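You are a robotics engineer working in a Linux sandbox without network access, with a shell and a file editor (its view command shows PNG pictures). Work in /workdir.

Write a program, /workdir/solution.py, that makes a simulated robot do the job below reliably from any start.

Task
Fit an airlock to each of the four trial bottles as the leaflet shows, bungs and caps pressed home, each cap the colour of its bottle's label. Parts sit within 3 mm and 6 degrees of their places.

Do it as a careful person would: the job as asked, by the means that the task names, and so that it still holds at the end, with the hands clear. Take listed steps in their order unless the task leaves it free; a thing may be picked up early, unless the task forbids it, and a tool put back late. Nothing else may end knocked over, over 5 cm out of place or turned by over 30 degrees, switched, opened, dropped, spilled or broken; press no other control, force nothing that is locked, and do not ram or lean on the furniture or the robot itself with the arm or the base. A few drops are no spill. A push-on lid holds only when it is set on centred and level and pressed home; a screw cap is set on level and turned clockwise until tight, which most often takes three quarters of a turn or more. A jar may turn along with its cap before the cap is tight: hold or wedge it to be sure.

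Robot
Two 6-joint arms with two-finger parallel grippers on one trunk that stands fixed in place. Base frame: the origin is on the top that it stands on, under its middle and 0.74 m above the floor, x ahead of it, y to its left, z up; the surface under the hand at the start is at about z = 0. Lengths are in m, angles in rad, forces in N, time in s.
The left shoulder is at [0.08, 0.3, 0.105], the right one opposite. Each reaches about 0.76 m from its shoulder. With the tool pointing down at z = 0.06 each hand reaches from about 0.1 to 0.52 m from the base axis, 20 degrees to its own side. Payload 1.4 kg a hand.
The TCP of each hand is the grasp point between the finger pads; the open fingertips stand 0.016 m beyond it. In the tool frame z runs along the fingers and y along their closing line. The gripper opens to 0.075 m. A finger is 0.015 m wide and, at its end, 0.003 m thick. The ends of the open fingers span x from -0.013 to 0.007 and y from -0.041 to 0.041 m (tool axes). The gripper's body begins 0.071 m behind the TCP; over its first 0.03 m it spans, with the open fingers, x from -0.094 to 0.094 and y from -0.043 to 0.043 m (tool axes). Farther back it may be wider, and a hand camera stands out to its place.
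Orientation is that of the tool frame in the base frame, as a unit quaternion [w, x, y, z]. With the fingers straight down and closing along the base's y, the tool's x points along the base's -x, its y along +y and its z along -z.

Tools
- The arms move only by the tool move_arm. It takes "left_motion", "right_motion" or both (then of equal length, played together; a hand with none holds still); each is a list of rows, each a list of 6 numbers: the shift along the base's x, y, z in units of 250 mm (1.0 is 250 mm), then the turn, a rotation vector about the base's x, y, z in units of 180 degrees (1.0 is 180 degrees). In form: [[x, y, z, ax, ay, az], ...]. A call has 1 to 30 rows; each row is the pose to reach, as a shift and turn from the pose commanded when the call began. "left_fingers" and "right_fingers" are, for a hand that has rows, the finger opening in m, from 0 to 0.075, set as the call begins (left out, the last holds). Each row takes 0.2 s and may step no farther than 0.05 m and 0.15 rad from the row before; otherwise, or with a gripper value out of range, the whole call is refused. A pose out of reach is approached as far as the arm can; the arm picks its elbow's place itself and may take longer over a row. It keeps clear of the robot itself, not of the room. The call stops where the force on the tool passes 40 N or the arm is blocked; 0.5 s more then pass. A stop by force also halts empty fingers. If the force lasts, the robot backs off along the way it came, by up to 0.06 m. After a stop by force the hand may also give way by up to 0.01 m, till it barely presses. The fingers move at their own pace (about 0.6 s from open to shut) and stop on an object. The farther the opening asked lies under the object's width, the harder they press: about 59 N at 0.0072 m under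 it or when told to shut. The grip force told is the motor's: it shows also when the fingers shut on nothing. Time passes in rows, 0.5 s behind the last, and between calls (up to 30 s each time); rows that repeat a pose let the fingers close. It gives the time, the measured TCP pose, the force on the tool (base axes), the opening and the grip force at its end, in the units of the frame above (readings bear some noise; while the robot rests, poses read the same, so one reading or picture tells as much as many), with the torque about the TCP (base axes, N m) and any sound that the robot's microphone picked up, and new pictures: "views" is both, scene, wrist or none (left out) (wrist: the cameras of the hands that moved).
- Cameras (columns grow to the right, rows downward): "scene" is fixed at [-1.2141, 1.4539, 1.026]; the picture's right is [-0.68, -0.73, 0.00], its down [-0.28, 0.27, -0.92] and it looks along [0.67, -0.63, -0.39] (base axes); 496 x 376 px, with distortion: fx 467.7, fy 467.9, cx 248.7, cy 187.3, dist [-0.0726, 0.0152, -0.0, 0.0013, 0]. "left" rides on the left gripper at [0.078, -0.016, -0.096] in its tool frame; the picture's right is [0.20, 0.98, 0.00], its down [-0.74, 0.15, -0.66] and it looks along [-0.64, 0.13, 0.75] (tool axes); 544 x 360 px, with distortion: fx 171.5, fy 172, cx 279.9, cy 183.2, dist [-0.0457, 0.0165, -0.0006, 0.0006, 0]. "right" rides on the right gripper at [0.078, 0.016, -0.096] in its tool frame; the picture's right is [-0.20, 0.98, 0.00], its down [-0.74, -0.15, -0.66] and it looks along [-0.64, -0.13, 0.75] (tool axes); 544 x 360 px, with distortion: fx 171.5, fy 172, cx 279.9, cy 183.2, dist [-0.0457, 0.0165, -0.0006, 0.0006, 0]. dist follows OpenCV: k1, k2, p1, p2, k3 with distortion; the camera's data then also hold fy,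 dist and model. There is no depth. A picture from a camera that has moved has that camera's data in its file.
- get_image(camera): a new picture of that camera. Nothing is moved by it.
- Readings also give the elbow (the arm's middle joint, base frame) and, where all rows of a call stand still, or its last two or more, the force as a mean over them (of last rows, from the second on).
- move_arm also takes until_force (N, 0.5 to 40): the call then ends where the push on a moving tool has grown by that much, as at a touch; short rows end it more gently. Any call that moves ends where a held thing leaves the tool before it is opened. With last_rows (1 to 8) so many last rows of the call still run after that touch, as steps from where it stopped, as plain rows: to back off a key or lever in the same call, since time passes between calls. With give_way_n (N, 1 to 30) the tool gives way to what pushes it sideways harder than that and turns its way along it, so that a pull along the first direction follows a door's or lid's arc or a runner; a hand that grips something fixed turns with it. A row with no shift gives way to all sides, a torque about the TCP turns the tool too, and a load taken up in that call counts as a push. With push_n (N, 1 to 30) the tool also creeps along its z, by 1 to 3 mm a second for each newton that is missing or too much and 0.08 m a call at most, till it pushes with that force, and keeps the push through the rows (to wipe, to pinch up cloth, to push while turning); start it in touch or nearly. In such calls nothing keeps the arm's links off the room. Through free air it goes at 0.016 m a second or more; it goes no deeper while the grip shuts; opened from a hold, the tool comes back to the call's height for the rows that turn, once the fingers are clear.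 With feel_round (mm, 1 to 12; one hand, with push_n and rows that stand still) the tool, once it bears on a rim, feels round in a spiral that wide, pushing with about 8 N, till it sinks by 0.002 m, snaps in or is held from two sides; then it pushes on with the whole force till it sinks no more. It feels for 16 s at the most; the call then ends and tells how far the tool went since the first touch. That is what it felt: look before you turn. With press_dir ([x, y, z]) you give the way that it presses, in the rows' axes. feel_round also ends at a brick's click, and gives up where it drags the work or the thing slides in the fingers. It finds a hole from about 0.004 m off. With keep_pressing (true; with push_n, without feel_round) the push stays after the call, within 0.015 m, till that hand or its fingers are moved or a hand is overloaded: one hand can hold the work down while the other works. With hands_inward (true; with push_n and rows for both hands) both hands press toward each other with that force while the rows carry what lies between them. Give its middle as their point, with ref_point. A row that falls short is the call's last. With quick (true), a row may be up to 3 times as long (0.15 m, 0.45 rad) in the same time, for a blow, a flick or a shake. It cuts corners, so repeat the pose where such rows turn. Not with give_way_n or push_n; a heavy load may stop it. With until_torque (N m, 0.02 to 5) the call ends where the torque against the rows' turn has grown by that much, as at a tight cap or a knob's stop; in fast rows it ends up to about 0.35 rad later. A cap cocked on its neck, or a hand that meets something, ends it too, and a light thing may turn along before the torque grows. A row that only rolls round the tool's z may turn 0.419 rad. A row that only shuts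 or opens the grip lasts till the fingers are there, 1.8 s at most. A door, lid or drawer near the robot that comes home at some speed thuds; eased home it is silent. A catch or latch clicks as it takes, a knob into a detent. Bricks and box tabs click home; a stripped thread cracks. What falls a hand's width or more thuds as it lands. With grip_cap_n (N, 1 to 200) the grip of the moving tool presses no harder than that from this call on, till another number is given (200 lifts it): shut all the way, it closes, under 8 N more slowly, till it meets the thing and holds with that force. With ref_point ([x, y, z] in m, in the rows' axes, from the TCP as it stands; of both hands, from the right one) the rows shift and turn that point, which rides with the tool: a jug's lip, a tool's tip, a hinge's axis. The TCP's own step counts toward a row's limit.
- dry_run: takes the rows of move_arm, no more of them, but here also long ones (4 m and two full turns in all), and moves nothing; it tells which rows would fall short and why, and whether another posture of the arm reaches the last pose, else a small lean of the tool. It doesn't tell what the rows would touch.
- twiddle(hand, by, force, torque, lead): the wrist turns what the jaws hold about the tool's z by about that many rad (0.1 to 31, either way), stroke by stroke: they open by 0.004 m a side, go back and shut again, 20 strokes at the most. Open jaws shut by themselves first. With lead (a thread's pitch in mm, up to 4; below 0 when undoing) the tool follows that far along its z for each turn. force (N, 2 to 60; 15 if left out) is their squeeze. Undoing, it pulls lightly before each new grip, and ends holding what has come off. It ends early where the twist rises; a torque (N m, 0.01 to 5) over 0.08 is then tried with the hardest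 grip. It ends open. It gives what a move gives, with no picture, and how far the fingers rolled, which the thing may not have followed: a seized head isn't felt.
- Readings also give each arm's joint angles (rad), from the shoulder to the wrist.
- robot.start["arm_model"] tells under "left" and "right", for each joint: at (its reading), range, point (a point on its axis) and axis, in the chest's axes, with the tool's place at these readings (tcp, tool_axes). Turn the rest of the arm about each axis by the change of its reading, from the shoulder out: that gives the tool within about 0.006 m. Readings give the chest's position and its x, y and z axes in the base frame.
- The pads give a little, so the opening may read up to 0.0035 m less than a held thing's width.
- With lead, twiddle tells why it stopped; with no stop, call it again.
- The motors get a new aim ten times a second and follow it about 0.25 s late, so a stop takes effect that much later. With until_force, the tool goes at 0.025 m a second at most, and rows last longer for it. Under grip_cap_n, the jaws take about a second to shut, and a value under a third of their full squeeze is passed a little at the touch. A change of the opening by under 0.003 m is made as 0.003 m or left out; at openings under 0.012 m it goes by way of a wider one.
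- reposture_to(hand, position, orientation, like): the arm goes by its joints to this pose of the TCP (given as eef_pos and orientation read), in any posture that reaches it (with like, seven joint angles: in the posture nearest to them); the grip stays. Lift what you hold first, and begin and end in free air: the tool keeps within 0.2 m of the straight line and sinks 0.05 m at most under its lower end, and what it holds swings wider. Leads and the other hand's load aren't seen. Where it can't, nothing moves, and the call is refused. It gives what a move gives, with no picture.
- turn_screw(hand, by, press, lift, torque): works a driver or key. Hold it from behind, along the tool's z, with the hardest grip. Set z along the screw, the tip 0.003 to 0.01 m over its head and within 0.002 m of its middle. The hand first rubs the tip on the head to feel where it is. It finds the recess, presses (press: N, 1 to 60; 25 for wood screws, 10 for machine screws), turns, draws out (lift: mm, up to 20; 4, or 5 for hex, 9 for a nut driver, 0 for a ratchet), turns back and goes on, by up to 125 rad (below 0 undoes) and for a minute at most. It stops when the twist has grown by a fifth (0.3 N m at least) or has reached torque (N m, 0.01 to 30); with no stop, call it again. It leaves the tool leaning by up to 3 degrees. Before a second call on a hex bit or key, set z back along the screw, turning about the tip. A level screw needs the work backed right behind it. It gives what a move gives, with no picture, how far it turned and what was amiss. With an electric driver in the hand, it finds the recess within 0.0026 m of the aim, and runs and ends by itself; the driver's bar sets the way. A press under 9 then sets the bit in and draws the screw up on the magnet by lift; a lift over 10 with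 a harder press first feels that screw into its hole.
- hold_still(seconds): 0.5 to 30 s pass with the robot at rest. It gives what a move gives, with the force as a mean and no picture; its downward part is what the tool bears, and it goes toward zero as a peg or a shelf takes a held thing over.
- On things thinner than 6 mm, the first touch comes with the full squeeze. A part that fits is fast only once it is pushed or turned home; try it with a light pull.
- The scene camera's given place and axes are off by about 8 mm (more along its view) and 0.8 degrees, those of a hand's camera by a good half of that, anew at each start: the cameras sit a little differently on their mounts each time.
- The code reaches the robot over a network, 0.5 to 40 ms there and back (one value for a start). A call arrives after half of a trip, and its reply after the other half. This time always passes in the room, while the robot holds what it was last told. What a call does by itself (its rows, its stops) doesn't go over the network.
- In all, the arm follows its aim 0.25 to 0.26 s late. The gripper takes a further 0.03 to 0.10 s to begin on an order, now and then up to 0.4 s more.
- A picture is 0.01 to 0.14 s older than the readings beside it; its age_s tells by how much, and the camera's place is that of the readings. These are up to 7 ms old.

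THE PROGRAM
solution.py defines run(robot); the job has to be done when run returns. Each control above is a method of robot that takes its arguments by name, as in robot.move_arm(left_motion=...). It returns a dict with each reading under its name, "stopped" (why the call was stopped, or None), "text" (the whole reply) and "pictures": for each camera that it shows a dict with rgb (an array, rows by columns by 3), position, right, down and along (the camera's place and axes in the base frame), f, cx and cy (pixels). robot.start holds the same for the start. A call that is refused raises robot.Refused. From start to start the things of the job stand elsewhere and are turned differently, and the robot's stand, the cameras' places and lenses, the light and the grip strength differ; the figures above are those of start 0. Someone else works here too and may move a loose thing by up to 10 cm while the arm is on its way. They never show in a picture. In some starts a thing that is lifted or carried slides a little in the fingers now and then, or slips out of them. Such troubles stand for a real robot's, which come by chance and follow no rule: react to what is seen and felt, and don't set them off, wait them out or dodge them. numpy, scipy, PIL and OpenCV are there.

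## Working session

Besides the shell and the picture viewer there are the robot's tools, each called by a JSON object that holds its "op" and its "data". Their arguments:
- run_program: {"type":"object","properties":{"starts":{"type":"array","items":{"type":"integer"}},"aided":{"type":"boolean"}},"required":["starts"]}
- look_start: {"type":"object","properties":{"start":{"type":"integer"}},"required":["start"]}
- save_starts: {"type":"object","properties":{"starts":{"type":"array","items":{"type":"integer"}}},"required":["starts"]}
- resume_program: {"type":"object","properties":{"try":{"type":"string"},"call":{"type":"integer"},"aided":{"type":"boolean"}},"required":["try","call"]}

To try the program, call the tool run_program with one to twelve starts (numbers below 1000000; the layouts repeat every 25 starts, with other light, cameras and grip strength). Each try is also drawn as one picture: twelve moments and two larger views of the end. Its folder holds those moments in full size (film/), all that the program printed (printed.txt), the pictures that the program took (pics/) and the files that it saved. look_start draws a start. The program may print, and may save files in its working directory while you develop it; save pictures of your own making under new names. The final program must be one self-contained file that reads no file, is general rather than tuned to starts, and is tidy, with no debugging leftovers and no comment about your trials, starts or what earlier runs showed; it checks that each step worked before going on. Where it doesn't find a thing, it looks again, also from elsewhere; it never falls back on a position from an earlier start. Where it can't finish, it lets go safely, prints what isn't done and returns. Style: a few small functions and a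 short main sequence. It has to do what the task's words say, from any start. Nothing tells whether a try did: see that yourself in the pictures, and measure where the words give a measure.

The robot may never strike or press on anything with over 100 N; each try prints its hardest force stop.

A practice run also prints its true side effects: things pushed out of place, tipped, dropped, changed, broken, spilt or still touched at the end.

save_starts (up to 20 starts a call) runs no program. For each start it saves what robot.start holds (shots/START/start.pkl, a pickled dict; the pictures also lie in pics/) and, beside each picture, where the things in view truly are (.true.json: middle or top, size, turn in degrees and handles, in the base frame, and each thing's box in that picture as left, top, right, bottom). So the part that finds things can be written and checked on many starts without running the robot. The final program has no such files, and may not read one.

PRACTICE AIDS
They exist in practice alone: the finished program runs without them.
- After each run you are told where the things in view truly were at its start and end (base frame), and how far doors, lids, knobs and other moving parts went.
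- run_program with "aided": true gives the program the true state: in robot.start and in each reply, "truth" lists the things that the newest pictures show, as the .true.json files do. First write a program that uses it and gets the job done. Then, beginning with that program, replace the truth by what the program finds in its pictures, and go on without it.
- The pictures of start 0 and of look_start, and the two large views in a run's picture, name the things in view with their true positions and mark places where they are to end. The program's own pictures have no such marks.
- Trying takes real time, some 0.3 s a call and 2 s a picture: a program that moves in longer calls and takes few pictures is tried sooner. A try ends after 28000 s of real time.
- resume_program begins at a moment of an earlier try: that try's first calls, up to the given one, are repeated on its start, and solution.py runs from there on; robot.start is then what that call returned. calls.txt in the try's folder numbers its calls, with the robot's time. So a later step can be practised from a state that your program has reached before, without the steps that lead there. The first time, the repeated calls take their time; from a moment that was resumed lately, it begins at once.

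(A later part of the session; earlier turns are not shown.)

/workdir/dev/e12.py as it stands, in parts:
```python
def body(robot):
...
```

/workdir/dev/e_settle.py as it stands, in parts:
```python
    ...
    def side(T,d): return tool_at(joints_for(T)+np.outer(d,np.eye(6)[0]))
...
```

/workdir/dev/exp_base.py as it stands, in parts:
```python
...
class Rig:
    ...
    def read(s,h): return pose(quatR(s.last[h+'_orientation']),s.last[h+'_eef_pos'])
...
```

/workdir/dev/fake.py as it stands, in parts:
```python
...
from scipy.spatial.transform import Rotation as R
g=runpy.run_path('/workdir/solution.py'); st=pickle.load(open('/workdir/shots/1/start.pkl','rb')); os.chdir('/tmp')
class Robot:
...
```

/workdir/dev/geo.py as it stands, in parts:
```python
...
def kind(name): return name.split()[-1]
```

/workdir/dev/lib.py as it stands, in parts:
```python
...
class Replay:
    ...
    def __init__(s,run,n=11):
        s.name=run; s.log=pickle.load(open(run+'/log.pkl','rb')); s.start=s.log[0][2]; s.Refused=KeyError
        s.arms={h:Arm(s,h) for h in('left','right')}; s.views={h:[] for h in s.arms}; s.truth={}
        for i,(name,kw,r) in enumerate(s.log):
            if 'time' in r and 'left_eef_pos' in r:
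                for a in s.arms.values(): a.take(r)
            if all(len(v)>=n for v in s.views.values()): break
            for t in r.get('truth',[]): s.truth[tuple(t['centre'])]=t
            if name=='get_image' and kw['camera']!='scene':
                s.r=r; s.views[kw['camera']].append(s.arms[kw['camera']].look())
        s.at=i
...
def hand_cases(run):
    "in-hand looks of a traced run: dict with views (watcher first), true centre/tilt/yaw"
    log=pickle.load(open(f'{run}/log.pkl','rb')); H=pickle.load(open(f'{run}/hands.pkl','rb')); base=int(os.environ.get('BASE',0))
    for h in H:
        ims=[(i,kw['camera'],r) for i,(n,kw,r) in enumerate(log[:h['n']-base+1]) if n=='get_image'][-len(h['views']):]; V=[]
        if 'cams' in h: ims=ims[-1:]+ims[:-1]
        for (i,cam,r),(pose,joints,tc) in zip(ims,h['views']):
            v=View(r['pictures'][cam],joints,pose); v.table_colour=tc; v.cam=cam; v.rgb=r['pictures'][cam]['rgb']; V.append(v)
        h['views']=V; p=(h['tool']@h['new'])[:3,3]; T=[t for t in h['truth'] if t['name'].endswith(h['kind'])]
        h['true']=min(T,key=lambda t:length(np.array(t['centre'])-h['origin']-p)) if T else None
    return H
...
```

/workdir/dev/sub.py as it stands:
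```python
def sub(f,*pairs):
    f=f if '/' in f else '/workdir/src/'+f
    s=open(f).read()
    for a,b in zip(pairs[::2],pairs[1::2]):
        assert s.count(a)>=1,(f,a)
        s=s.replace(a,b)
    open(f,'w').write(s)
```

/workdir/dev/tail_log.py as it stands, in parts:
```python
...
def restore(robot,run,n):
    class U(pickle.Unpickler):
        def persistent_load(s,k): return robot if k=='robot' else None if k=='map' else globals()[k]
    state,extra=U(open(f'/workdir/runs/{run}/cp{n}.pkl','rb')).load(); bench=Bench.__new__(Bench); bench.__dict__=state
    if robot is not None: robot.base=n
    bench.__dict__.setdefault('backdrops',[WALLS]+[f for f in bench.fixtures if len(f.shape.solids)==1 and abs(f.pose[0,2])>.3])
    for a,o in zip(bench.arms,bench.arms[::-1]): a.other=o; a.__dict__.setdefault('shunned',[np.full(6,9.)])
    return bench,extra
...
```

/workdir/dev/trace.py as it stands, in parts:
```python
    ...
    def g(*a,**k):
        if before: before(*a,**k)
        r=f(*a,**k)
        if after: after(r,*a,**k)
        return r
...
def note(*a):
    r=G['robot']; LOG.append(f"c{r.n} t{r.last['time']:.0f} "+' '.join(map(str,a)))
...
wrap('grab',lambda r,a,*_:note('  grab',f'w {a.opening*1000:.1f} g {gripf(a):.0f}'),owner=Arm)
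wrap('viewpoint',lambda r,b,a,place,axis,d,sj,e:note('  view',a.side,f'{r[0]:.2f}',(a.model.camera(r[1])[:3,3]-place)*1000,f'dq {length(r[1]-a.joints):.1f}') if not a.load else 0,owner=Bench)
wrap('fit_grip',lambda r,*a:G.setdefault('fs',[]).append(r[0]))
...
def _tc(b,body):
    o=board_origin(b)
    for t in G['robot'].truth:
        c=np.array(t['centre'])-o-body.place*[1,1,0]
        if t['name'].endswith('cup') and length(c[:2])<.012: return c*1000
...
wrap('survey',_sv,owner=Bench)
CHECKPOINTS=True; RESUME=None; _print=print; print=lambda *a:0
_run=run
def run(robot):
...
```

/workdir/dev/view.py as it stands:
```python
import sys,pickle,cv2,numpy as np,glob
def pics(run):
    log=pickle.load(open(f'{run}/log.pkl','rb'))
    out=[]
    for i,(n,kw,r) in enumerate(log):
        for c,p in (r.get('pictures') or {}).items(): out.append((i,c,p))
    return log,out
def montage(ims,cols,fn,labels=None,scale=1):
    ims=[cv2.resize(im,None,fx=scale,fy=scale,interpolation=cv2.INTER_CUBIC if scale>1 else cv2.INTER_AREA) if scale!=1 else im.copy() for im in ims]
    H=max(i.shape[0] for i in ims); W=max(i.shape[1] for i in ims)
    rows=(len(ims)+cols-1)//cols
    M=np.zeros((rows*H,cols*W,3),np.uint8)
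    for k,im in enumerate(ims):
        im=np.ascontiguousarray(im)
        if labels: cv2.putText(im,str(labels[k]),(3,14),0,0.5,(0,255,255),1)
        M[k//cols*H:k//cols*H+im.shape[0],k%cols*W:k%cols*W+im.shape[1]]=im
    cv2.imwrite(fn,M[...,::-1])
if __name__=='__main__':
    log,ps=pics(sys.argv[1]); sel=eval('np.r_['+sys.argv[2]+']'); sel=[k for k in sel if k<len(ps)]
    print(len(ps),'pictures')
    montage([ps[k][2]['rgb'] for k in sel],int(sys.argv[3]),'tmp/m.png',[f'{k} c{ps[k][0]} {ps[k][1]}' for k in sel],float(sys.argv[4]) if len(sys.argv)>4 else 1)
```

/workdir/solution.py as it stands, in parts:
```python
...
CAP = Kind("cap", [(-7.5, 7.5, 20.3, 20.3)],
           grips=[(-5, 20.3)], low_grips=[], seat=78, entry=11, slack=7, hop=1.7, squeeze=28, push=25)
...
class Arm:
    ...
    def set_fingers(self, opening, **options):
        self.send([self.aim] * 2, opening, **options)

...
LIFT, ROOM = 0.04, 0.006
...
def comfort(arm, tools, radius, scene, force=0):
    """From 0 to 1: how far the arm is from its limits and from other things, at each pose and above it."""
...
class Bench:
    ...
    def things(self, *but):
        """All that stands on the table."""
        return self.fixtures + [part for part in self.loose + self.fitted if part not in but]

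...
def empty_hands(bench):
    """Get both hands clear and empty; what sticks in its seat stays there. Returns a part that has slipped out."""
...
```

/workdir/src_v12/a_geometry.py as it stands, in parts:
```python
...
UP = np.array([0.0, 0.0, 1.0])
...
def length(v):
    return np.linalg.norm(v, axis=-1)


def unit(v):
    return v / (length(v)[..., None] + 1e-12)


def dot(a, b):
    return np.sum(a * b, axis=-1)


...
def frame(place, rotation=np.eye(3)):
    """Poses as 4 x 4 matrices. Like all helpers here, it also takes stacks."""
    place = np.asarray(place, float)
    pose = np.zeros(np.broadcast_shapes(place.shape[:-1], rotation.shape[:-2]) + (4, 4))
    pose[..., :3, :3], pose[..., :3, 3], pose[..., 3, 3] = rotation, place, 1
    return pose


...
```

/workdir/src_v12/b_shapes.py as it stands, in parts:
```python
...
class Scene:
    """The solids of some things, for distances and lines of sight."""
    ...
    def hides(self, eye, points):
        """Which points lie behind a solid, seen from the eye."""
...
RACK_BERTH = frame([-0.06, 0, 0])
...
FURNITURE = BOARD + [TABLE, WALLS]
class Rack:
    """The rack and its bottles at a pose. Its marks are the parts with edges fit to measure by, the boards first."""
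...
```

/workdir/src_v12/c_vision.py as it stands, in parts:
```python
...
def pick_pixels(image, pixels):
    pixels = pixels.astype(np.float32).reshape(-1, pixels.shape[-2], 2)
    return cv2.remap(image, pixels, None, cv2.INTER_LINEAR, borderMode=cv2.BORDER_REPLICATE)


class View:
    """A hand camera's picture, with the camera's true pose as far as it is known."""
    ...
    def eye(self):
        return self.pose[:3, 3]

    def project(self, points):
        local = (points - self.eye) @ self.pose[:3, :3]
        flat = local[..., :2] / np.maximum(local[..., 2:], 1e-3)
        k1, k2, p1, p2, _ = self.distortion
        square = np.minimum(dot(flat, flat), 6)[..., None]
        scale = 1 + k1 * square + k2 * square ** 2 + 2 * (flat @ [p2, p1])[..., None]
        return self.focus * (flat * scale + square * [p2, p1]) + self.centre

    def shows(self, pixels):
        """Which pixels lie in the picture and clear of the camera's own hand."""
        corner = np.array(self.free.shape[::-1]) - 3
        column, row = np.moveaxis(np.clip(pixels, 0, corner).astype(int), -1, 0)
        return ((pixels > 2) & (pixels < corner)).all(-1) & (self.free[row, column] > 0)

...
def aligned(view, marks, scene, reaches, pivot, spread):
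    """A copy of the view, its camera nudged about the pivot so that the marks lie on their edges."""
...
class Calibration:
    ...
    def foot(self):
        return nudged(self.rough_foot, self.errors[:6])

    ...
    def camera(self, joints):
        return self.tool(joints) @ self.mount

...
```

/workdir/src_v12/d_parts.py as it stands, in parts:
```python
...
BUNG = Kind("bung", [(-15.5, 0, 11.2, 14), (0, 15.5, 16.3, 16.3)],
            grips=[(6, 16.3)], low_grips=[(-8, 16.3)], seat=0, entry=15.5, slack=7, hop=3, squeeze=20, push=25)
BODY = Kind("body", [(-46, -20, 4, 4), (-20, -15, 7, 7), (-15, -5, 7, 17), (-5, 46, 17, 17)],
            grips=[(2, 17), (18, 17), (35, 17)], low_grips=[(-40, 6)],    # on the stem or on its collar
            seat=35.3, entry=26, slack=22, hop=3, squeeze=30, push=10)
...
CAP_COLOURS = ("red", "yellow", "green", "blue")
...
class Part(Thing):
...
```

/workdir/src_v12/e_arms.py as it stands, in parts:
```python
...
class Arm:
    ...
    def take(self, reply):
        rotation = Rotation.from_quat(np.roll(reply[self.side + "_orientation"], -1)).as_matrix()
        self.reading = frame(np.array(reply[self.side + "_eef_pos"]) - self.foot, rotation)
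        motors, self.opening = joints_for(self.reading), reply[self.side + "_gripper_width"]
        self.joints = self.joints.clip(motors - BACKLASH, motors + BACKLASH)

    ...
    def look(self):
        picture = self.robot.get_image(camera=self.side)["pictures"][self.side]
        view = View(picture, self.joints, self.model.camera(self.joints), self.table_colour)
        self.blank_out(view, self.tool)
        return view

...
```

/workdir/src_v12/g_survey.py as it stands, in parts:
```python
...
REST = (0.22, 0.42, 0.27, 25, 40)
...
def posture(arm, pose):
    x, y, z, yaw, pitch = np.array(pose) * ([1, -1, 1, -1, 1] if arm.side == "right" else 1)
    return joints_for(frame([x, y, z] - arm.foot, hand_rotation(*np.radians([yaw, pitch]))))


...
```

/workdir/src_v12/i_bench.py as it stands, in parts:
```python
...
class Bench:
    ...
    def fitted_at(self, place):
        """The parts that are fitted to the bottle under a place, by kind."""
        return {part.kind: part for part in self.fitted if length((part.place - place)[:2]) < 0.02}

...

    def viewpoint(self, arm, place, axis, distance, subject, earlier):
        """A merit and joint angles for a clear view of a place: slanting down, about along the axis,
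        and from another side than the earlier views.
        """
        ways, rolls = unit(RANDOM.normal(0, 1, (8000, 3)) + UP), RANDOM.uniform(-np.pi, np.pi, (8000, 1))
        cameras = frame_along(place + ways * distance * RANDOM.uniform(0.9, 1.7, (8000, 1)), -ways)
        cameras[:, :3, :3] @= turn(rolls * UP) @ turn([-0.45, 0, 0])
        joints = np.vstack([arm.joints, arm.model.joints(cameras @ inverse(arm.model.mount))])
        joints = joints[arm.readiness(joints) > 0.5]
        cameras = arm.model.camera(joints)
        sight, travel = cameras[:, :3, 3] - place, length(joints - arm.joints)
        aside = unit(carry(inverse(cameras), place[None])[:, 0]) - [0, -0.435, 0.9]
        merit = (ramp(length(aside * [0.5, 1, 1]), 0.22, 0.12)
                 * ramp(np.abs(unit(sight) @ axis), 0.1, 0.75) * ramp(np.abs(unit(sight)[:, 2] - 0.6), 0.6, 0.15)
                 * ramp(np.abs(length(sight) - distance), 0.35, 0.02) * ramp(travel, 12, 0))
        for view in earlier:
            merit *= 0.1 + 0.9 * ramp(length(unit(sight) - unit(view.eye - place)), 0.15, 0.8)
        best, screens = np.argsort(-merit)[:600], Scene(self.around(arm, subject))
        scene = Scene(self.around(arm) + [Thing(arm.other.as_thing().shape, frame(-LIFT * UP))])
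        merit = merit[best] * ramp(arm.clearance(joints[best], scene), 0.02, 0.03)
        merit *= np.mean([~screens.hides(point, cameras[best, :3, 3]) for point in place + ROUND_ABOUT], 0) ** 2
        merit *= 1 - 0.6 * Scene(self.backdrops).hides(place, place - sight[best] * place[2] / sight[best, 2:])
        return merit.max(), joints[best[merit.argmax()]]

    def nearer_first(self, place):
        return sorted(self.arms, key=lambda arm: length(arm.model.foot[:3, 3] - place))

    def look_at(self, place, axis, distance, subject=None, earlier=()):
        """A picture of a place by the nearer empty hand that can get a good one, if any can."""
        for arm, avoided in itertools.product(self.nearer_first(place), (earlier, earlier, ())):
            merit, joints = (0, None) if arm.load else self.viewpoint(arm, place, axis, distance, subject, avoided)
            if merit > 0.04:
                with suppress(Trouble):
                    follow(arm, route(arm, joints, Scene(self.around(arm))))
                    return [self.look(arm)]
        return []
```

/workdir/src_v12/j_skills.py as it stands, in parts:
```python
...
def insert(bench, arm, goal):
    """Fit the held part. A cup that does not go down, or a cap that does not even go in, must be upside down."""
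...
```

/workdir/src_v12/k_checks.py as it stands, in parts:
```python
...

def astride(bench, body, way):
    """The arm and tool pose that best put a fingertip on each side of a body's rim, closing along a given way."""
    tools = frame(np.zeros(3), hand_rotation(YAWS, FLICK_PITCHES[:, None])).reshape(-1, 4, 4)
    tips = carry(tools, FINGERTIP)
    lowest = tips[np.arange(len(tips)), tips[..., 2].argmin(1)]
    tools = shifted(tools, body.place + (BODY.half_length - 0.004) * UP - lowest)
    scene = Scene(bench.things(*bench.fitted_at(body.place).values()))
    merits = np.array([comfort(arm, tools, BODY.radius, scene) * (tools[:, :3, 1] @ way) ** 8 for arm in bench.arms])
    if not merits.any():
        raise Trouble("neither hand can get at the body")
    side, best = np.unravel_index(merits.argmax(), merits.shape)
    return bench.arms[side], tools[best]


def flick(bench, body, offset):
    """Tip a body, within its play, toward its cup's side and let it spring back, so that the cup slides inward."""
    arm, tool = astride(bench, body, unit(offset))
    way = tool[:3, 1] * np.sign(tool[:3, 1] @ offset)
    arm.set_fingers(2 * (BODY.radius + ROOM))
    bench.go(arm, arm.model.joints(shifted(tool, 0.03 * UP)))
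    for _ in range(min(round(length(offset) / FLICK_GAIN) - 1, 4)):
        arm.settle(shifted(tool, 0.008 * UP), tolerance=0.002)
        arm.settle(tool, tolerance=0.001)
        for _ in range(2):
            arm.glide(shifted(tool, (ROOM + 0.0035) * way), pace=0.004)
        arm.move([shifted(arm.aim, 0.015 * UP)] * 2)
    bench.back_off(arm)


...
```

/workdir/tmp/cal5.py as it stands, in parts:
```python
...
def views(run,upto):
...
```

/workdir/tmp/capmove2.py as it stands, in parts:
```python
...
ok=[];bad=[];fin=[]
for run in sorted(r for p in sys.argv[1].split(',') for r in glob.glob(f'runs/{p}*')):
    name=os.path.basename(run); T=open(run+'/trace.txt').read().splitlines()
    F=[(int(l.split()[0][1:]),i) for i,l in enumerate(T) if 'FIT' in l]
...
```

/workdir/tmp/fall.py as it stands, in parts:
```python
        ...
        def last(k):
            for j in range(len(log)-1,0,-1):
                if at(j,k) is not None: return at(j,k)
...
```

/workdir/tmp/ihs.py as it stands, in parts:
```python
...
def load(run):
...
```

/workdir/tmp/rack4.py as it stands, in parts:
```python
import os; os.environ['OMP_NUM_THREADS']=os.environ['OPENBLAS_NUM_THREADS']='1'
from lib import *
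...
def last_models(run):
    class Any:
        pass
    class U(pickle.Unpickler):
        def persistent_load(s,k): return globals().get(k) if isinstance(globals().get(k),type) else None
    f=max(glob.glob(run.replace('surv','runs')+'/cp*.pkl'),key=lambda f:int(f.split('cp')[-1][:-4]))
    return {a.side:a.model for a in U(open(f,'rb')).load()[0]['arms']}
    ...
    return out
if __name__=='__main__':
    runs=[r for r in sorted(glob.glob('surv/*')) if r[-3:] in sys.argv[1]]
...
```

```bash
cd /workdir && export PYTHONPATH=dev:$PYTHONPATH && mkdir -p sides && cat > tmp/mkside.py <<'P'
import os; os.environ['OMP_NUM_THREADS']=os.environ['OPENBLAS_NUM_THREADS']='1'
from lib import *
import multiprocessing as mp
cv2.setNumThreads(1)
def models(run):
    class U(pickle.Unpickler):
        def persistent_load(s,k): return globals().get(k) if isinstance(globals().get(k),type) else None
    f=max(glob.glob(run+'/cp*.pkl'),key=lambda f:int(f.split('cp')[-1][:-4]))
    return U(open(f,'rb')).load()[0]
def job(run):
    T=open(run+'/trace.txt').read().splitlines(); F=[int(l.split()[0][1:]) for l in T if 'FIT' in l]
    if len(F)<16: return 0
    log=pickle.load(open(run+'/log.pkl','rb')); st=models(run); arms={a.side:a for a in st['arms']}; rack=st.get('rack') or Rack(RACK_BERTH)
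    a=arms['left']; m=a.foot-a.model.foot[:3,3]; o=np.array([min((.305,.355),key=lambda x:abs(x-m[0])),min((-.1,-.05,0,.05,.1),key=lambda y:abs(y-m[1])),0])
    bungs=[Part(BUNG,frame(n),'bung') for n in rack.necks]; bodies=[Part(BODY,frame(n+BODY.seat*UP),'body') for n in rack.necks]
    cups={}; caps=set(); true=rack.necks.copy(); out=[]
    for n,(nm,kw,r) in enumerate(log):
        if 'left_eef_pos' in r:
            for a in arms.values(): a.take(r)
        for t in r.get('truth') or []:
            p=np.array(t['centre'])-o; k=np.argmin(length(rack.necks[:,:2]-p[:2]))
            if length(p[:2]-rack.necks[k,:2])<.008:
                if t['name'].endswith('bung') and abs(p[2]-.146)<.001: true[k]=p
                if t['name'].endswith('cup') and .19<p[2]<.2: cups[k]=((p-true[k])*[1,1,0],n)
                if t['name'].endswith('cap') and p[2]<.2255: caps.add(k)
        if nm=='get_image' and cups:
            arm=arms[kw['camera']]
            class Rb: get_image=staticmethod(lambda camera:r)
            arm.robot=Rb; v=arm.look(); S=Scene(FURNITURE+rack.things+bungs+bodies)
            for k,(off,at) in cups.items():
                c=rack.necks[k]+.05*UP; s=v.eye-c
                if at<n or length(s)>.22 or abs(unit(s)[2])>.75 or not v.shows(v.project(c+np.array([[0,0,-.03],[0,0,.01]]))).all(): continue
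                if Scene([b for j,b in enumerate(bodies) if j!=k]).hides(v.eye,c+.015*np.vstack([np.eye(3),-np.eye(3)])).any(): continue
                w=aligned(v,[bungs[k],bodies[k],rack.marks[1+k]],S,(4,3,2,2),c,np.repeat([0.002,0.003],3))
                out.append(dict(run=run[5:],n=n,k=k,neck=rack.necks[k],off=off,capped=k in caps,view={**w.__dict__,'image':r['pictures'][kw['camera']]['rgb'],'maps':{}}))
    pickle.dump(out,open('sides/'+run[5:]+'.pkl','wb')); return len(out)
if __name__=='__main__':
    with mp.Pool(2,maxtasksperchild=1) as p: print(p.map(job,sorted(r for q in sys.argv[1].split(',') for r in glob.glob(f'runs/{q}*')),1))
P
ulimit -v 3000000; time timeout 550 python3 tmp/mkside.py 036,037,038,044,071; du -sh sides
```

```text
[11, 12, 8, 9, 10, 13, 13, 10, 17, 19, 13, 10, 9, 16, 0, 7, 12, 12, 12, 12, 11, 11, 0, 12, 12, 18, 16, 13, 15, 12, 12, 11, 14, 18, 10, 14, 12, 9, 10, 10, 13, 8, 16, 11, 10, 13, 12, 12, 17, 11, 19, 10, 13, 14]
367M	sides
real	0m25.525s
user	0m44.351s
sys	0m4.425s
```

```bash
cd /workdir && export PYTHONPATH=dev:$PYTHONPATH && cat > tmp/side2.py <<'P'
from lib import *
U=np.arange(-24,24.01,.25)/1000; Z=np.arange(16,84,.5)/1000
def strip(v,neck,U=U,Z=Z):
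    s=(v.eye-neck)*[1,1,0]; across=np.cross(UP,unit(s))
    return pick_pixels(v.image,v.project(neck+Z[:,None,None]*UP+U[:,None]*across)),across
def cases():
    for f in sorted(glob.glob('sides/*.pkl')):
        for c in pickle.load(open(f,'rb')):
            v=View.__new__(View); v.__dict__=c['view']; v.image=cv2.GaussianBlur(v.image.astype(np.float32),(0,0),.7); c['v']=v
            s=v.eye-c['neck']-.05*UP; c['dist']=length(s); c['el']=np.degrees(np.arcsin(unit(s)[2])); c['u']=c['off']@np.cross(UP,unit(s*[1,1,0]))
            yield c
if __name__=='__main__':
    ims=[];labs=[];n=0;stat=[]
    for c in cases():
        stat.append((c['dist'],c['el'],c['capped']))
        if c['dist']<.18 and (abs(c['u'])>.0016 or c['capped'] and n%5==0) and len(ims)<32:
            im=strip(c['v'],c['neck'])[0][::-1]; mid=im[40:90,50:140].mean((0,1)); im=((im-mid)*2.5+128).clip(0,255).astype(np.uint8)
            im=cv2.resize(im,None,fx=1,fy=2)
            for e in (-.011,.011): x=int((c['u']+e+.024)/.00025); im[-14:,x-1:x+1]=(0,255,0)
            ims.append(im); labs.append(f"u{c['u']*1000:.1f} d{c['dist']*1000:.0f} e{c['el']:.0f}")
        n+=c['capped']
    montage(ims,8,'tmp/m.png',labs,1); s=np.array(stat); print(len(s),s[:,2].sum(),np.percentile(s[:,:2],[5,25,50,75,95],0).T)
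P
ulimit -v 3000000; timeout 500 python3 tmp/side2.py
```

```text
644 63.0 [[ 0.13  0.15  0.18  0.21  0.22]
 [21.92 29.84 36.38 42.11 47.58]]
```

View /workdir/tmp/m.png

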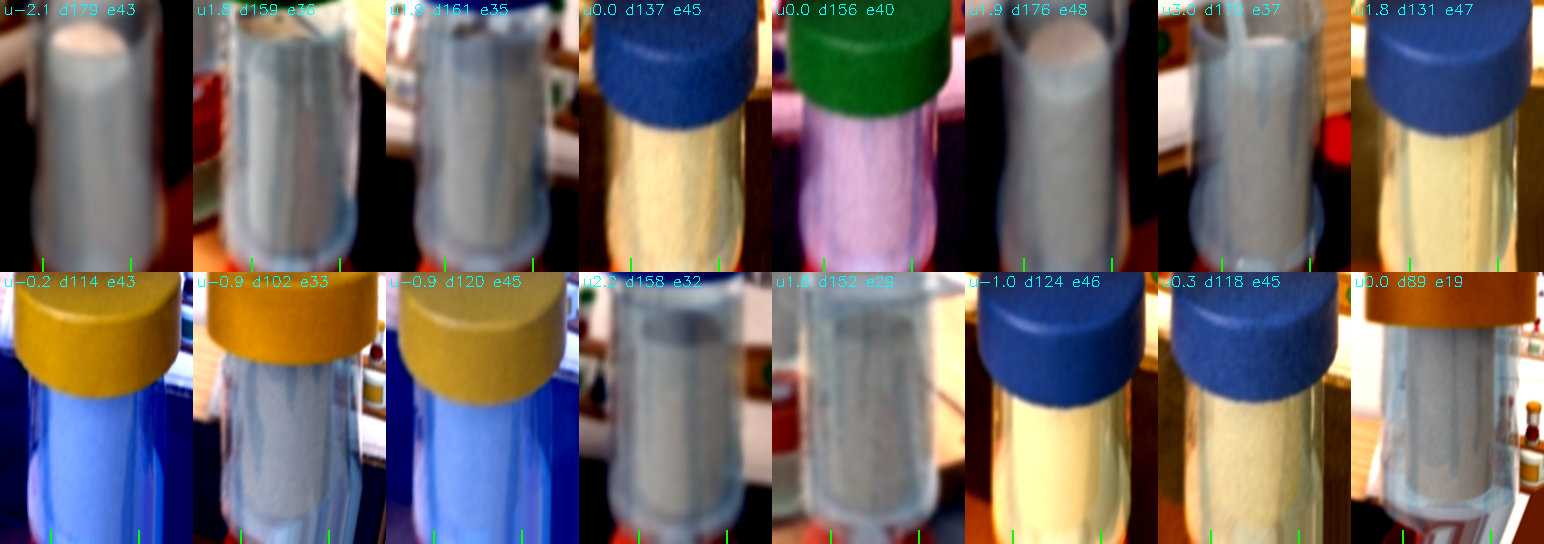

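```bash
cd /workdir && export PYTHONPATH=dev:$PYTHONPATH && cat > tmp/side3.py <<'P'
import sys; sys.path.insert(0,'tmp')
from side2 import *
if not os.path.exists('tmp/strips.pkl'):
    D=[]
    for c in cases():
        c['strip']=strip(c['v'],c['neck'])[0].astype(np.float16); del c['v'],c['view']; D.append(c)
    pickle.dump(D,open('tmp/strips.pkl','wb'))
D=pickle.load(open('tmp/strips.pkl','rb'))
def est(c,w,mode,R=11):
    t=np.tan(np.radians(c['el'])); z=Z*1000; im=c['strip'].astype(np.float32)[(z>33)&(z<68-12*t)]
    k=int(w*4); b=cv2.blur(im,(k,9)); g=np.roll(b,-(k//2+1),1)-np.roll(b,k//2+1,1)
    offs=np.arange(-16,17); i=96+offs; L,Rr=g[:,i-int(R*4)],-g[:,i+int(R*4)]
    if mode=='mag': s=(np.sqrt(length(L))+np.sqrt(length(Rr))).mean(0)
    if mode=='prod': s=np.sqrt(length(L)*length(Rr)).mean(0)
    if mode=='dot': d=dot(L,Rr); s=(np.sign(d)*np.sqrt(abs(d))).mean(0)
    if mode=='warm': s=((L+Rr)@[1,0,-1]).mean(0)
    if mode=='achroma': s=(np.sqrt(abs(L@[1,0,-1]))+np.sqrt(abs(Rr@[1,0,-1]))).mean(0)
    return offs[s.argmax()]/4,s.max()
if __name__=='__main__':
  u=np.array([c['u']*1000 for c in D]); d=np.array([c['dist'] for c in D]); el=np.array([c['el'] for c in D])
  for mode in ('mag','prod','dot','warm','achroma'):
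    for w in (1,2):
        e=np.array([est(c,w,mode)[0] for c in D])-u
        print(mode,w,*[f"{nm}: n{m.sum()} med {np.median(abs(e[m])):.2f} >1.2: {(abs(e[m])>1.2).mean():.2f} |" for nm,m in (('all',d<1),('near',d<.14),('low',el<26),('both',(d<.16)&(el<30)))])
P
ulimit -v 3000000; timeout 500 python3 tmp/side3.py
```

```text
mag 1 all: n644 med 2.63 >1.2: 0.58 | near: n42 med 3.15 >1.2: 0.67 | low: n92 med 3.49 >1.2: 0.83 | both: n67 med 3.53 >1.2: 0.87 |
mag 2 all: n644 med 3.12 >1.2: 0.64 | near: n42 med 3.55 >1.2: 0.81 | low: n92 med 3.66 >1.2: 0.91 | both: n67 med 3.81 >1.2: 0.99 |
prod 1 all: n644 med 1.55 >1.2: 0.53 | near: n42 med 2.90 >1.2: 0.60 | low: n92 med 3.40 >1.2: 0.77 | both: n67 med 3.40 >1.2: 0.79 |
prod 2 all: n644 med 2.70 >1.2: 0.60 | near: n42 med 3.22 >1.2: 0.74 | low: n92 med 3.51 >1.2: 0.90 | both: n67 med 3.78 >1.2: 0.97 |
dot 1 all: n644 med 1.49 >1.2: 0.53 | near: n42 med 2.48 >1.2: 0.62 | low: n92 med 3.41 >1.2: 0.85 | both: n67 med 3.50 >1.2: 0.96 |
dot 2 all: n644 med 2.00 >1.2: 0.56 | near: n42 med 2.32 >1.2: 0.60 | low: n92 med 3.47 >1.2: 0.85 | both: n67 med 3.57 >1.2: 0.96 |
warm 1 all: n644 med 0.44 >1.2: 0.19 | near: n42 med 0.45 >1.2: 0.14 | low: n92 med 0.36 >1.2: 0.15 | both: n67 med 0.38 >1.2: 0.04 |
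warm 2 all: n644 med 0.50 >1.2: 0.20 | near: n42 med 0.48 >1.2: 0.12 | low: n92 med 0.39 >1.2: 0.17 | both: n67 med 0.45 >1.2: 0.04 |
achroma 1 all: n644 med 3.29 >1.2: 0.84 | near: n42 med 1.17 >1.2: 0.50 | low: n92 med 3.27 >1.2: 0.75 | both: n67 med 3.30 >1.2: 0.79 |
achroma 2 all: n644 med 3.36 >1.2: 0.87 | near: n42 med 2.40 >1.2: 0.67 | low: n92 med 3.67 >1.2: 0.79 | both: n67 med 3.55 >1.2: 0.85 |
```

```bash
cd /workdir && export PYTHONPATH=dev:$PYTHONPATH && cat > tmp/side4.py <<'P'
import sys; sys.path.insert(0,'tmp')
from side3 import *
u=np.array([c['u']*1000 for c in D]); d=np.array([c['dist'] for c in D]); el=np.array([c['el'] for c in D])
def est(c,w=1.25,R=11,col=(1,0,-1),sat=.03,lo=33,hi=68,low=12,both=0,rows=9,log=True,neg=1):
    t=np.tan(np.radians(c['el'])); z=Z*1000; im=c['strip'].astype(np.float32)[(z>lo)&(z<hi-low*t)]
    im=(np.log(im+8) if log else im/128)@np.float32(col)
    k=int(w*4)|1; b=cv2.blur(im,(k,rows)); g=np.roll(b,-(k//2+1),1)-np.roll(b,k//2+1,1)
    offs=np.arange(-15,16); i=96+offs; L,Rr=np.tanh(g[:,i-int(R*4)]/sat),np.tanh(-g[:,i+int(R*4)]/sat)
    L,Rr=(np.maximum(x,neg*x) if neg>=0 else np.maximum(x,neg*x) for x in (L,Rr))
    L,Rr=L.mean(0),Rr.mean(0); s=(L+Rr)/2-both*abs(L-Rr)/2
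    return offs[s.argmax()]/4,s.max()
def rep(**k):
    r=np.array([est(c,**k) for c in D]); e=r[:,0]-u; top=r[:,1]>np.median(r[:,1])
    print(k,*[f"{nm} {np.median(abs(e[m])):.2f}/{(abs(e[m])>1.2).mean():.2f}" for nm,m in (('all',d<1),('top',top),('near',d<.14),('both',(d<.16)&(el<30)),('off',abs(u)>1.3))],f'c {np.median(r[:,1]):.2f}')
    return r
if __name__=='__main__':
    for k in eval(sys.argv[1]): rep(**k)
P
ulimit -v 3000000; timeout 500 python3 tmp/side4.py "[{},dict(sat=.015),dict(sat=.06),dict(sat=.2),dict(log=False),dict(R=10.5),dict(R=10),dict(R=11.5),dict(col=(1,-1,0)),dict(col=(0,1,-1)),dict(col=(1.1,0,-1)),dict(col=(.9,0,-1)),dict(w=.75),dict(w=2),dict(both=.5),dict(both=1),dict(lo=28),dict(lo=38),dict(low=20),dict(low=5),dict(neg=0),dict(neg=-.5),dict(rows=21),dict(rows=3)]"
```

```text
{} all 0.50/0.29 top 0.43/0.14 near 0.41/0.14 both 0.45/0.06 off 0.99/0.43 c 0.23
{'sat': 0.015} all 0.65/0.34 top 0.48/0.16 near 0.44/0.17 both 0.50/0.13 off 1.15/0.47 c 0.28
{'sat': 0.06} all 0.50/0.25 top 0.43/0.15 near 0.44/0.10 both 0.45/0.04 off 1.09/0.43 c 0.16
{'sat': 0.2} all 0.50/0.25 top 0.45/0.18 near 0.49/0.17 both 0.45/0.04 off 1.01/0.43 c 0.05
{'log': False} all 0.50/0.23 top 0.35/0.11 near 0.34/0.12 both 0.45/0.06 off 0.78/0.34 c 0.27
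{'R': 10.5} all 0.50/0.22 top 0.47/0.12 near 0.27/0.10 both 0.50/0.06 off 1.01/0.43 c 0.30
{'R': 10} all 0.55/0.25 top 0.50/0.21 near 0.53/0.33 both 0.45/0.15 off 1.26/0.50 c 0.32
{'R': 11.5} all 0.93/0.44 top 0.50/0.29 near 0.44/0.19 both 0.50/0.19 off 1.16/0.47 c 0.12
{'col': (1, -1, 0)} all 0.57/0.32 top 0.48/0.19 near 0.50/0.26 both 0.41/0.03 off 1.25/0.50 c 0.13
{'col': (0, 1, -1)} all 0.50/0.23 top 0.36/0.12 near 0.25/0.02 both 0.47/0.06 off 0.85/0.28 c 0.20
{'col': (1.1, 0, -1)} all 0.50/0.26 top 0.37/0.11 near 0.44/0.14 both 0.47/0.09 off 0.90/0.41 c 0.31
{'col': (0.9, 0, -1)} all 0.73/0.38 top 0.50/0.25 near 0.45/0.19 both 0.50/0.06 off 1.16/0.48 c 0.14
{'w': 0.75} all 0.50/0.25 top 0.39/0.13 near 0.35/0.12 both 0.47/0.04 off 1.09/0.41 c 0.21
{'w': 2} all 0.72/0.36 top 0.50/0.21 near 0.50/0.14 both 0.50/0.18 off 1.13/0.48 c 0.16
{'both': 0.5} all 0.54/0.26 top 0.47/0.16 near 0.45/0.14 both 0.44/0.06 off 1.09/0.41 c 0.08
{'both': 1} all 0.70/0.28 top 0.50/0.21 near 0.48/0.17 both 0.39/0.09 off 1.11/0.47 c 0.02
{'lo': 28} all 0.50/0.24 top 0.42/0.11 near 0.44/0.10 both 0.45/0.06 off 0.88/0.34 c 0.27
{'lo': 38} all 0.65/0.36 top 0.47/0.20 near 0.42/0.17 both 0.45/0.15 off 1.16/0.48 c 0.18
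{'low': 20} all 0.50/0.27 top 0.42/0.14 near 0.45/0.14 both 0.45/0.07 off 1.09/0.43 c 0.27
{'low': 5} all 0.50/0.30 top 0.40/0.16 near 0.44/0.17 both 0.45/0.07 off 1.01/0.47 c 0.19
{'neg': 0} all 0.75/0.38 top 0.50/0.23 near 0.46/0.14 both 0.59/0.22 off 1.00/0.43 c 0.39
{'neg': -0.5} all 1.50/0.56 top 0.75/0.42 near 0.36/0.19 both 2.00/0.58 off 1.61/0.53 c 0.54
{'rows': 21} all 0.50/0.28 top 0.41/0.14 near 0.28/0.10 both 0.45/0.06 off 0.99/0.43 c 0.23
{'rows': 3} all 0.50/0.29 top 0.42/0.15 near 0.41/0.17 both 0.45/0.06 off 1.09/0.43 c 0.22
```

```bash
cd /workdir && export PYTHONPATH=dev:$PYTHONPATH && python3 - <<'P'
from sub import sub
sub('/workdir/dev/tail_log.py',"None if k=='map' else globals()[k]","None if k=='map' else Rack(RACK_BERTH).marks[0] if k=='RACK' else globals()[k]",
"    if robot is not None: robot.base=n\n","    if robot is not None: robot.base=n\n    bench.__dict__.setdefault('rack',Rack(RACK_BERTH))\n")
sub('i_bench.py',
'''    def viewpoint(self, arm, place, axis, distance, subject, earlier):
        """A merit and joint angles for a clear view of a place: slanting down, about along the axis,
        and from another side than the earlier views.
''','''    def viewpoint(self, arm, place, axis, distance, subject, earlier, slant):
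        """A merit and joint angles for a clear view of a place: with about this slant, about along the axis,
        and from another side than the earlier views.
''',
"unit(sight)[:, 2] - 0.6), 0.6, 0.15)","unit(sight)[:, 2] - slant), slant, slant / 4)",
"def look_at(self, place, axis, distance, subject=None, earlier=()):","def look_at(self, place, axis, distance, subject=None, earlier=(), slant=0.6):",
'''            merit, joints = (0, None) if arm.load else self.viewpoint(arm, place, axis, distance, subject, avoided)
            if merit > 0.04:''','''            merit, joints = self.viewpoint(arm, place, axis, distance, subject, avoided, slant)
            if merit > 0.04:''',
"for arm, avoided in itertools.product(self.nearer_first(place), (earlier, earlier, ())):",
"empty = [arm for arm in self.nearer_first(place) if not arm.load]\n        for arm, avoided in itertools.product(empty, (earlier, earlier, ())):")
sub('/workdir/dev/trace.py',"lambda r,b,a,place,axis,d,sj,e:note","lambda r,b,a,place,axis,d,sj,e,sl:note")
P
cat > tmp/sidevp.py <<'P'
import sys
from lib import *
exec(open('dev/tail_log.py').read())
dist,slant=float(sys.argv[1]),float(sys.argv[2])
for run in ('071_start1120','044_start412','044_start415','044_start418'):
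    B,_=restore(None,run,max(int(f.split('cp')[-1][:-4]) for f in glob.glob(f'runs/{run}/cp*')))
    for a in B.arms: a.joints=posture(a,REST); a.opening=.04; a.shunned=[]
    for neck in B.rack.necks:
        st=B.fitted_at(neck); p=neck+.045*UP; s=''; arm=B.nearer_first(p)[0]; E=[]
        for axis in ([1,1,0],[1,-1,0],[1,1,0],[1,-1,0]):
            m,q=B.viewpoint(arm,p,unit(np.array(axis,float)),dist,st[BODY],E,slant); v=arm.model.camera(q)[:3,3]-p
            class V: eye=v+p
            E.append(V); s+=f" | {m:.2f} d{length(v)*1000:.0f} e{np.degrees(np.arcsin(unit(v)[2])):.0f} a{np.degrees(np.arctan2(-v[1],-v[0])):.0f}"
        print(run[9:],arm.side[0],s)
P
ulimit -v 3000000; timeout 500 python3 tmp/sidevp.py 0.09 0.3
```

```text
1120 l  | 0.21 d87 e22 a4 | 0.32 d93 e26 a-52 | 0.05 d90 e16 a41 | 0.05 d113 e20 a-18
1120 l  | 0.02 d129 e26 a-58 | 0.09 d150 e20 a-46 | 0.02 d81 e33 a30 | 0.01 d133 e30 a-70
1120 l  | 0.09 d148 e23 a-65 | 0.05 d127 e27 a-48 | 0.00 d123 e21 a-63 | 0.00 d144 e2 a-53
1120 r  | 0.12 d144 e18 a53 | 0.12 d85 e10 a88 | 0.01 d153 e33 a46 | 0.01 d86 e26 a-4
412 l  | 0.38 d91 e16 a-95 | 0.25 d152 e17 a-56 | 0.04 d85 e7 a-111 | 0.06 d84 e16 a-15
412 r  | 0.00 d111 e21 a67 | 0.00 d129 e34 a80 | 0.00 d89 e20 a14 | 0.01 d138 e32 a105
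412 r  | 0.33 d147 e18 a67 | 0.01 d152 e29 a65 | 0.01 d150 e14 a66 | 0.00 d133 e15 a78
412 r  | 0.14 d92 e25 a27 | 0.04 d105 e29 a70 | 0.04 d81 e11 a22 | 0.01 d82 e26 a8
415 l  | 0.13 d88 e19 a-61 | 0.19 d96 e18 a-80 | 0.17 d108 e28 a12 | 0.09 d107 e21 a-28
415 l  | 0.03 d125 e11 a-73 | 0.06 d151 e15 a-58 | 0.00 d137 e32 a-84 | 0.00 d128 e25 a-58
415 r  | 0.22 d123 e13 a63 | 0.03 d149 e21 a72 | 0.01 d151 e25 a60 | 0.00 d134 e33 a82
415 r  | 0.30 d89 e9 a97 | 0.11 d99 e22 a9 | 0.29 d96 e22 a52 | 0.05 d113 e14 a82
418 l  | 0.03 d91 e25 a-4 | 0.12 d140 e22 a-65 | 0.23 d84 e14 a-95 | 0.02 d84 e22 a-82
418 r  | 0.06 d136 e24 a66 | 0.01 d153 e34 a76 | 0.00 d136 e26 a59 | 0.00 d129 e36 a99
418 r  | 0.37 d125 e17 a64 | 0.01 d143 e26 a74 | 0.03 d137 e24 a49 | 0.00 d143 e4 a78
418 r  | 0.30 d112 e25 a64 | 0.22 d93 e21 a-22 | 0.15 d93 e16 a34 | 0.05 d102 e10 a77
```

```bash
cd /workdir && export PYTHONPATH=dev:$PYTHONPATH && python3 - <<'P'
from sub import sub
sub('k_checks.py',
'''def astride(bench, body, way):
    """The arm and tool pose that best put a fingertip on each side of a body's rim, closing along a given way."""''',
'''def astride(bench, top, way):
    """The arm and tool pose that best put a fingertip on each side of an airlock's top, closing along a given way."""''',
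"body.place + (BODY.half_length - 0.004) * UP - lowest","top.place + (top.kind.half_length - 0.004) * UP - lowest",
"bench.things(*bench.fitted_at(body.place).values())","bench.things(*bench.fitted_at(top.place).values())",
"np.array([comfort(arm, tools, BODY.radius, scene) * (tools[:, :3, 1] @ way) ** 8 for arm in bench.arms])",
"np.array([comfort(arm, tools, top.kind.radius, scene) for arm in bench.arms]) * (tools[:, :3, 1] @ way) ** 8",
"neither hand can get at the body","neither hand can get at the airlock",
'''def flick(bench, body, offset):
    """Tip a body, within its play, toward its cup's side and let it spring back, so that the cup slides inward."""
    arm, tool = astride(bench, body, unit(offset))''',
'''def flick(bench, top, offset):
    """Tip an airlock by its top part, within its play, toward the cup's side. As it springs back, the cup slides in."""
    arm, tool = astride(bench, top, unit(offset))''',
"arm.set_fingers(2 * (BODY.radius + ROOM))","arm.set_fingers(2 * (top.kind.radius + ROOM))")
P
cat > dev/e_side.py <<'P'


_clear = clear_off
def clear_off(bench):
    rng = np.random.default_rng(int(G['robot'].last['time'] * 1000)); out = []
    def views_of(k, body, phase):
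        place, views, axis = body.place + 0.01 * UP, [], np.array([1., 0, 0])
        for _ in range(4):
            for view in bench.look_at(place, axis, 0.09, body, views, slant=0.3):
                views.append(view); axis = unit(np.cross(UP, view.eye - place))
                off = _tc(bench, body); note('  SIDE', k, phase, (view.eye - place) * 1000, off)
                out.append(dict(n=G['robot'].n, k=k, phase=phase, neck=bench.rack.necks[k], view={**view.__dict__, 'maps': {}, 'image': view.image.astype(np.float16)}))
    for k, neck in enumerate(bench.rack.necks):
        stack = bench.fitted_at(neck)
        if CAP not in stack: continue
        for arm in bench.arms: arm.shunned.clear()
        try:
            views_of(k, stack[BODY], 0)
            a = rng.uniform(0, 2 * np.pi); off = 0.0025 * np.array([np.cos(a), np.sin(a), 0])
            note('  PUSH', k, off * 1000); flick(bench, stack[CAP], off)
            views_of(k, stack[BODY], 1)
        except Trouble: empty_hands(bench)
    pickle.dump(out, open('side.pkl', 'wb'))
    _clear(bench)
P
dev/build.sh dev/tail_log.py dev/trace.py dev/e_side.py; python3 - <<'P'
s=open('/workdir/solution.py').read()
s=s.replace("RESUME=None","RESUME=('071_start1345',653)")
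open('/workdir/solution.py','w').write(s)
P
ls runs/071_start1345 | grep cp6
```

```text
cp618.pkl
cp653.pkl
```

{"op": "resume_program", "data": {"try": "071_start1345", "call": 653, "aided": true}}

```text
start 1345: the program ran to its end; ended at 1619 s after 165 calls; force stops 0; side effects: none; picture: runs/072_start1345/film.png
truly, at the start (base frame, m): airlock body middle [0.339, 0.388, 0.026], turned -8.0 degrees; inner cup middle [0.239, -0.237, 0.028], turned -39.0 degrees; airlock body middle [0.553, 0.373, 0.017], turned -58.0 degrees; inner cup middle [0.207, -0.096, 0.028], turned -153.0 degrees; airlock body middle [0.562, 0.335, 0.017], turned -54.0 degrees; inner cup middle [0.397, -0.194, 0.028], turned -6.0 degrees; airlock body middle [0.514, 0.456, 0.026], turned -60.0 degrees; inner cup middle [0.551, -0.264, 0.01], turned 93.0 degrees; bored bung middle [0.28, 0.335, 0.025], turned -168.0 degrees; red airlock cap middle [0.407, -0.292, 0.013], turned 137.0 degrees; bored bung middle [0.218, 0.434, 0.025], turned 42.0 degrees; yellow airlock cap middle [0.257, -0.29, 0.014], turned -1.0 degrees; bored bung middle [0.322, 0.464, 0.025], turned -168.0 degrees; green airlock cap middle [0.513, -0.172, 0.017], turned -150.0 degrees; bored bung middle [0.172, 0.361, 0.015], turned -96.0 degrees; blue airlock cap middle [0.188, -0.022, 0.014], turned -11.0 degrees
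truly, at the end (base frame, m): airlock body middle [0.295, 0.06, 0.181], turned 65.0 degrees; inner cup middle [0.295, 0.139, 0.197], turned 42.0 degrees; airlock body middle [0.295, 0.14, 0.181], turned -91.0 degrees; inner cup middle [0.296, -0.021, 0.197], turned -143.0 degrees; airlock body middle [0.295, 0.22, 0.181], turned 164.0 degrees; inner cup middle [0.294, 0.06, 0.197], turned 96.0 degrees; airlock body middle [0.295, -0.02, 0.181], turned 84.0 degrees; bored bung middle [0.295, 0.14, 0.146], turned -171.0 degrees; red airlock cap middle [0.295, 0.22, 0.224], turned -86.0 degrees; bored bung middle [0.295, 0.06, 0.146], turned -129.0 degrees; yellow airlock cap middle [0.295, 0.14, 0.224], turned 141.0 degrees; bored bung middle [0.295, -0.02, 0.146], turned -143.0 degrees; green airlock cap middle [0.295, 0.06, 0.224], turned -161.0 degrees; bored bung middle [0.295, 0.22, 0.146], turned 84.0 degrees; blue airlock cap middle [0.295, -0.02, 0.224], turned 76.0 degrees; yeast trial stand middle [0.295, 0.1, 0.078], turned -90.0 degrees
calls 818 time 1619 cpu 30 fitted 16
```

```bash
cd /workdir && export PYTHONPATH=dev:$PYTHONPATH && grep "SIDE\|PUSH\|FLICK\|TROUBLE" runs/072_start1345/trace.txt | cut -d' ' -f1,4- | tr -s ' ' | paste - - | cut -c1-150; cat > tmp/side5.py <<'P'
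import sys; sys.path.insert(0,'tmp')
from side2 import *
def side_cases(pat):
    for run in sorted(r for p in pat.split(',') for r in glob.glob(f'runs/{p}*')):
        if not os.path.exists(run+'/side.pkl'): continue
        fn='sides2/'+run[5:]+'.pkl'
        if not os.path.exists(fn):
            C=pickle.load(open(run+'/side.pkl','rb')); log=[(r.get('truth') or []) for _,_,r in pickle.load(open(run+'/log.pkl','rb'))]
            base=int(open(run+'/printed.txt').read().split('calls ')[1].split()[0])-len(log)+1
            bungs=sorted({round(t['centre'][1]/.02+.25):t['centre'] for ts in log for t in ts if t['name'].endswith('bung') and abs(t['centre'][2]-.146)<.0006}.values(),key=lambda p:-p[1])
            N=[c['neck'] for c in C]; rack=Rack(RACK_BERTH); necks=sorted({tuple(n) for n in N},key=lambda n:-n[1])
            stack=[[Part(K,frame(np.array(n)+K.seat*UP),col) for K,col in ((BUNG,'bung'),(BODY,'body'),(CAP,cc))] for n,cc in zip(necks,CAP_COLOURS)]
            for c in C:
                same=[x['n'] for x in C if (x['k'],x['phase'])==(c['k'],c['phase'])]; c['off']=None; c['run']=run[5:]
                for ts in log[min(same)-base:max(same)-base+1]:
                    for t in ts:
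                        p=np.array(t['centre'])-bungs[c['k']]
                        if t['name'].endswith('cup') and length(p[:2])<.008: c['off']=p*[1,1,0]
                v=View.__new__(View); v.__dict__=c.pop('view'); v.image=v.image.astype(np.float32); p=c['neck']+.045*UP
                S=Scene(FURNITURE+rack.things+sum(stack,[])); w=aligned(v,stack[c['k']],S,(3,2,2),p,np.repeat([0.002,0.003],3))
                c['strip'],c['across']=strip(w,c['neck']); c['strip']=c['strip'].astype(np.float16); c['raw']=strip(v,c['neck'])[0].astype(np.float16)
                s=w.eye-p; c['dist']=length(s); c['el']=np.degrees(np.arcsin(unit(s)[2])); c['az']=np.degrees(np.arctan2(-s[1],-s[0])); c['u']=np.nan if c['off'] is None else c['off']@c['across']; c['table']=v.table_colour
            os.makedirs('sides2',exist_ok=True); pickle.dump(C,open(fn,'wb'))
        yield from pickle.load(open(fn,'rb'))
def show(C,lab=lambda c:''):
    ims=[]
    for c in C:
        im=c['strip'].astype(np.float32)[::-1]; mid=im[60:100,60:130].mean((0,1)); im=cv2.resize(((im-mid)*2.5+128).clip(0,255).astype(np.uint8),None,fx=1,fy=1.6)
        for e in (-.011,.011):
            if c['off'] is not None: x=int((c['u']+e+.024)/.00025); im[-12:,x-1:x+1]=(0,255,0)
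        ims.append(im)
    montage(ims,8,'tmp/m.png',[f"u{c['u']*1000:.1f} d{c['dist']*1000:.0f} e{c['el']:.0f} a{c['az']:.0f}{lab(c)}" for c in C],1)
if __name__=='__main__': show(list(side_cases(sys.argv[1]))[:32])
P
ulimit -v 3000000; timeout 300 python3 tmp/side5.py 072
```

```text
c655 SIDE 0 0 [-121.4 13.3 67.3] [ 0. 0. 197.]	c656 SIDE 0 0 [ -81. -113.1 52.6] [ 0. 0. 197.]
c658 SIDE 0 0 [-101.1 76.6 81.8] [ 0. 0. 197.]	c659 SIDE 0 0 [ -80.9 -113. 52.7] [ 0. 0. 197.]
c659 PUSH 0 [-1.2 2.2 0. ]	c659 FLICK right 1.00
c687 SIDE 0 1 [-100.9 77. 81.9] [ 1. 0. 197.]	c688 SIDE 0 1 [-129.8 -46.4 31.5] [ 1. 0. 197.]
c689 SIDE 0 1 [-100.9 76.9 82. ] [ 1. 0. 197.]	c690 SIDE 0 1 [-129.9 -46.4 31.5] [ 1. 0. 197.]
c690 PUSH 1 [-2.1 1.3 0. ]	c690 FLICK right 1.00
c718 there is no free way for the left arm	c719 SIDE 1 1 [ -88.5 -105.3 53. ] [ 0. -1. 197.]
c722 SIDE 1 1 [ 48.3 -62.5 53.8] [ 0. -1. 197.]	c725 SIDE 2 0 [ -38.1 -114.5 67.7] [ 0. -1. 197.]
c728 SIDE 2 0 [ 36.8 -138.9 40.6] [ 0. -1. 197.]	c728 PUSH 2 [ 2. -1.5 0. ]
c728 FLICK right 1.00	c763 SIDE 2 1 [-102.6 98.3 47.4] [ -1. -0. 197.]
c766 SIDE 3 0 [ -68.6 -104.5 34.6] [ 0. -0. 197.]	c769 SIDE 3 0 [ 29.5 -75.7 19.4] [ 0. -0. 197.]
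c772 SIDE 3 0 [-137.9 -28.6 52.6] [ 0. -0. 197.]	c775 SIDE 3 0 [-16.3 -93.7 39.6] [ 0. -0. 197.]
c775 PUSH 3 [-1.6 1.9 0. ]	c775 FLICK right 1.00
c805 SIDE 3 1 [ -66.6 -123.3 49.5] [ 1. -1. 197.]	c807 SIDE 3 1 [ -0.9 -82.1 34.3] [ 1. -1. 197.]
c810 SIDE 3 1 [-72.4 -39.6 12.4] [ 1. -1. 197.]	c813 SIDE 3 1 [ 24.8 -90.7 9.4] [ 1. -1. 197.]
```

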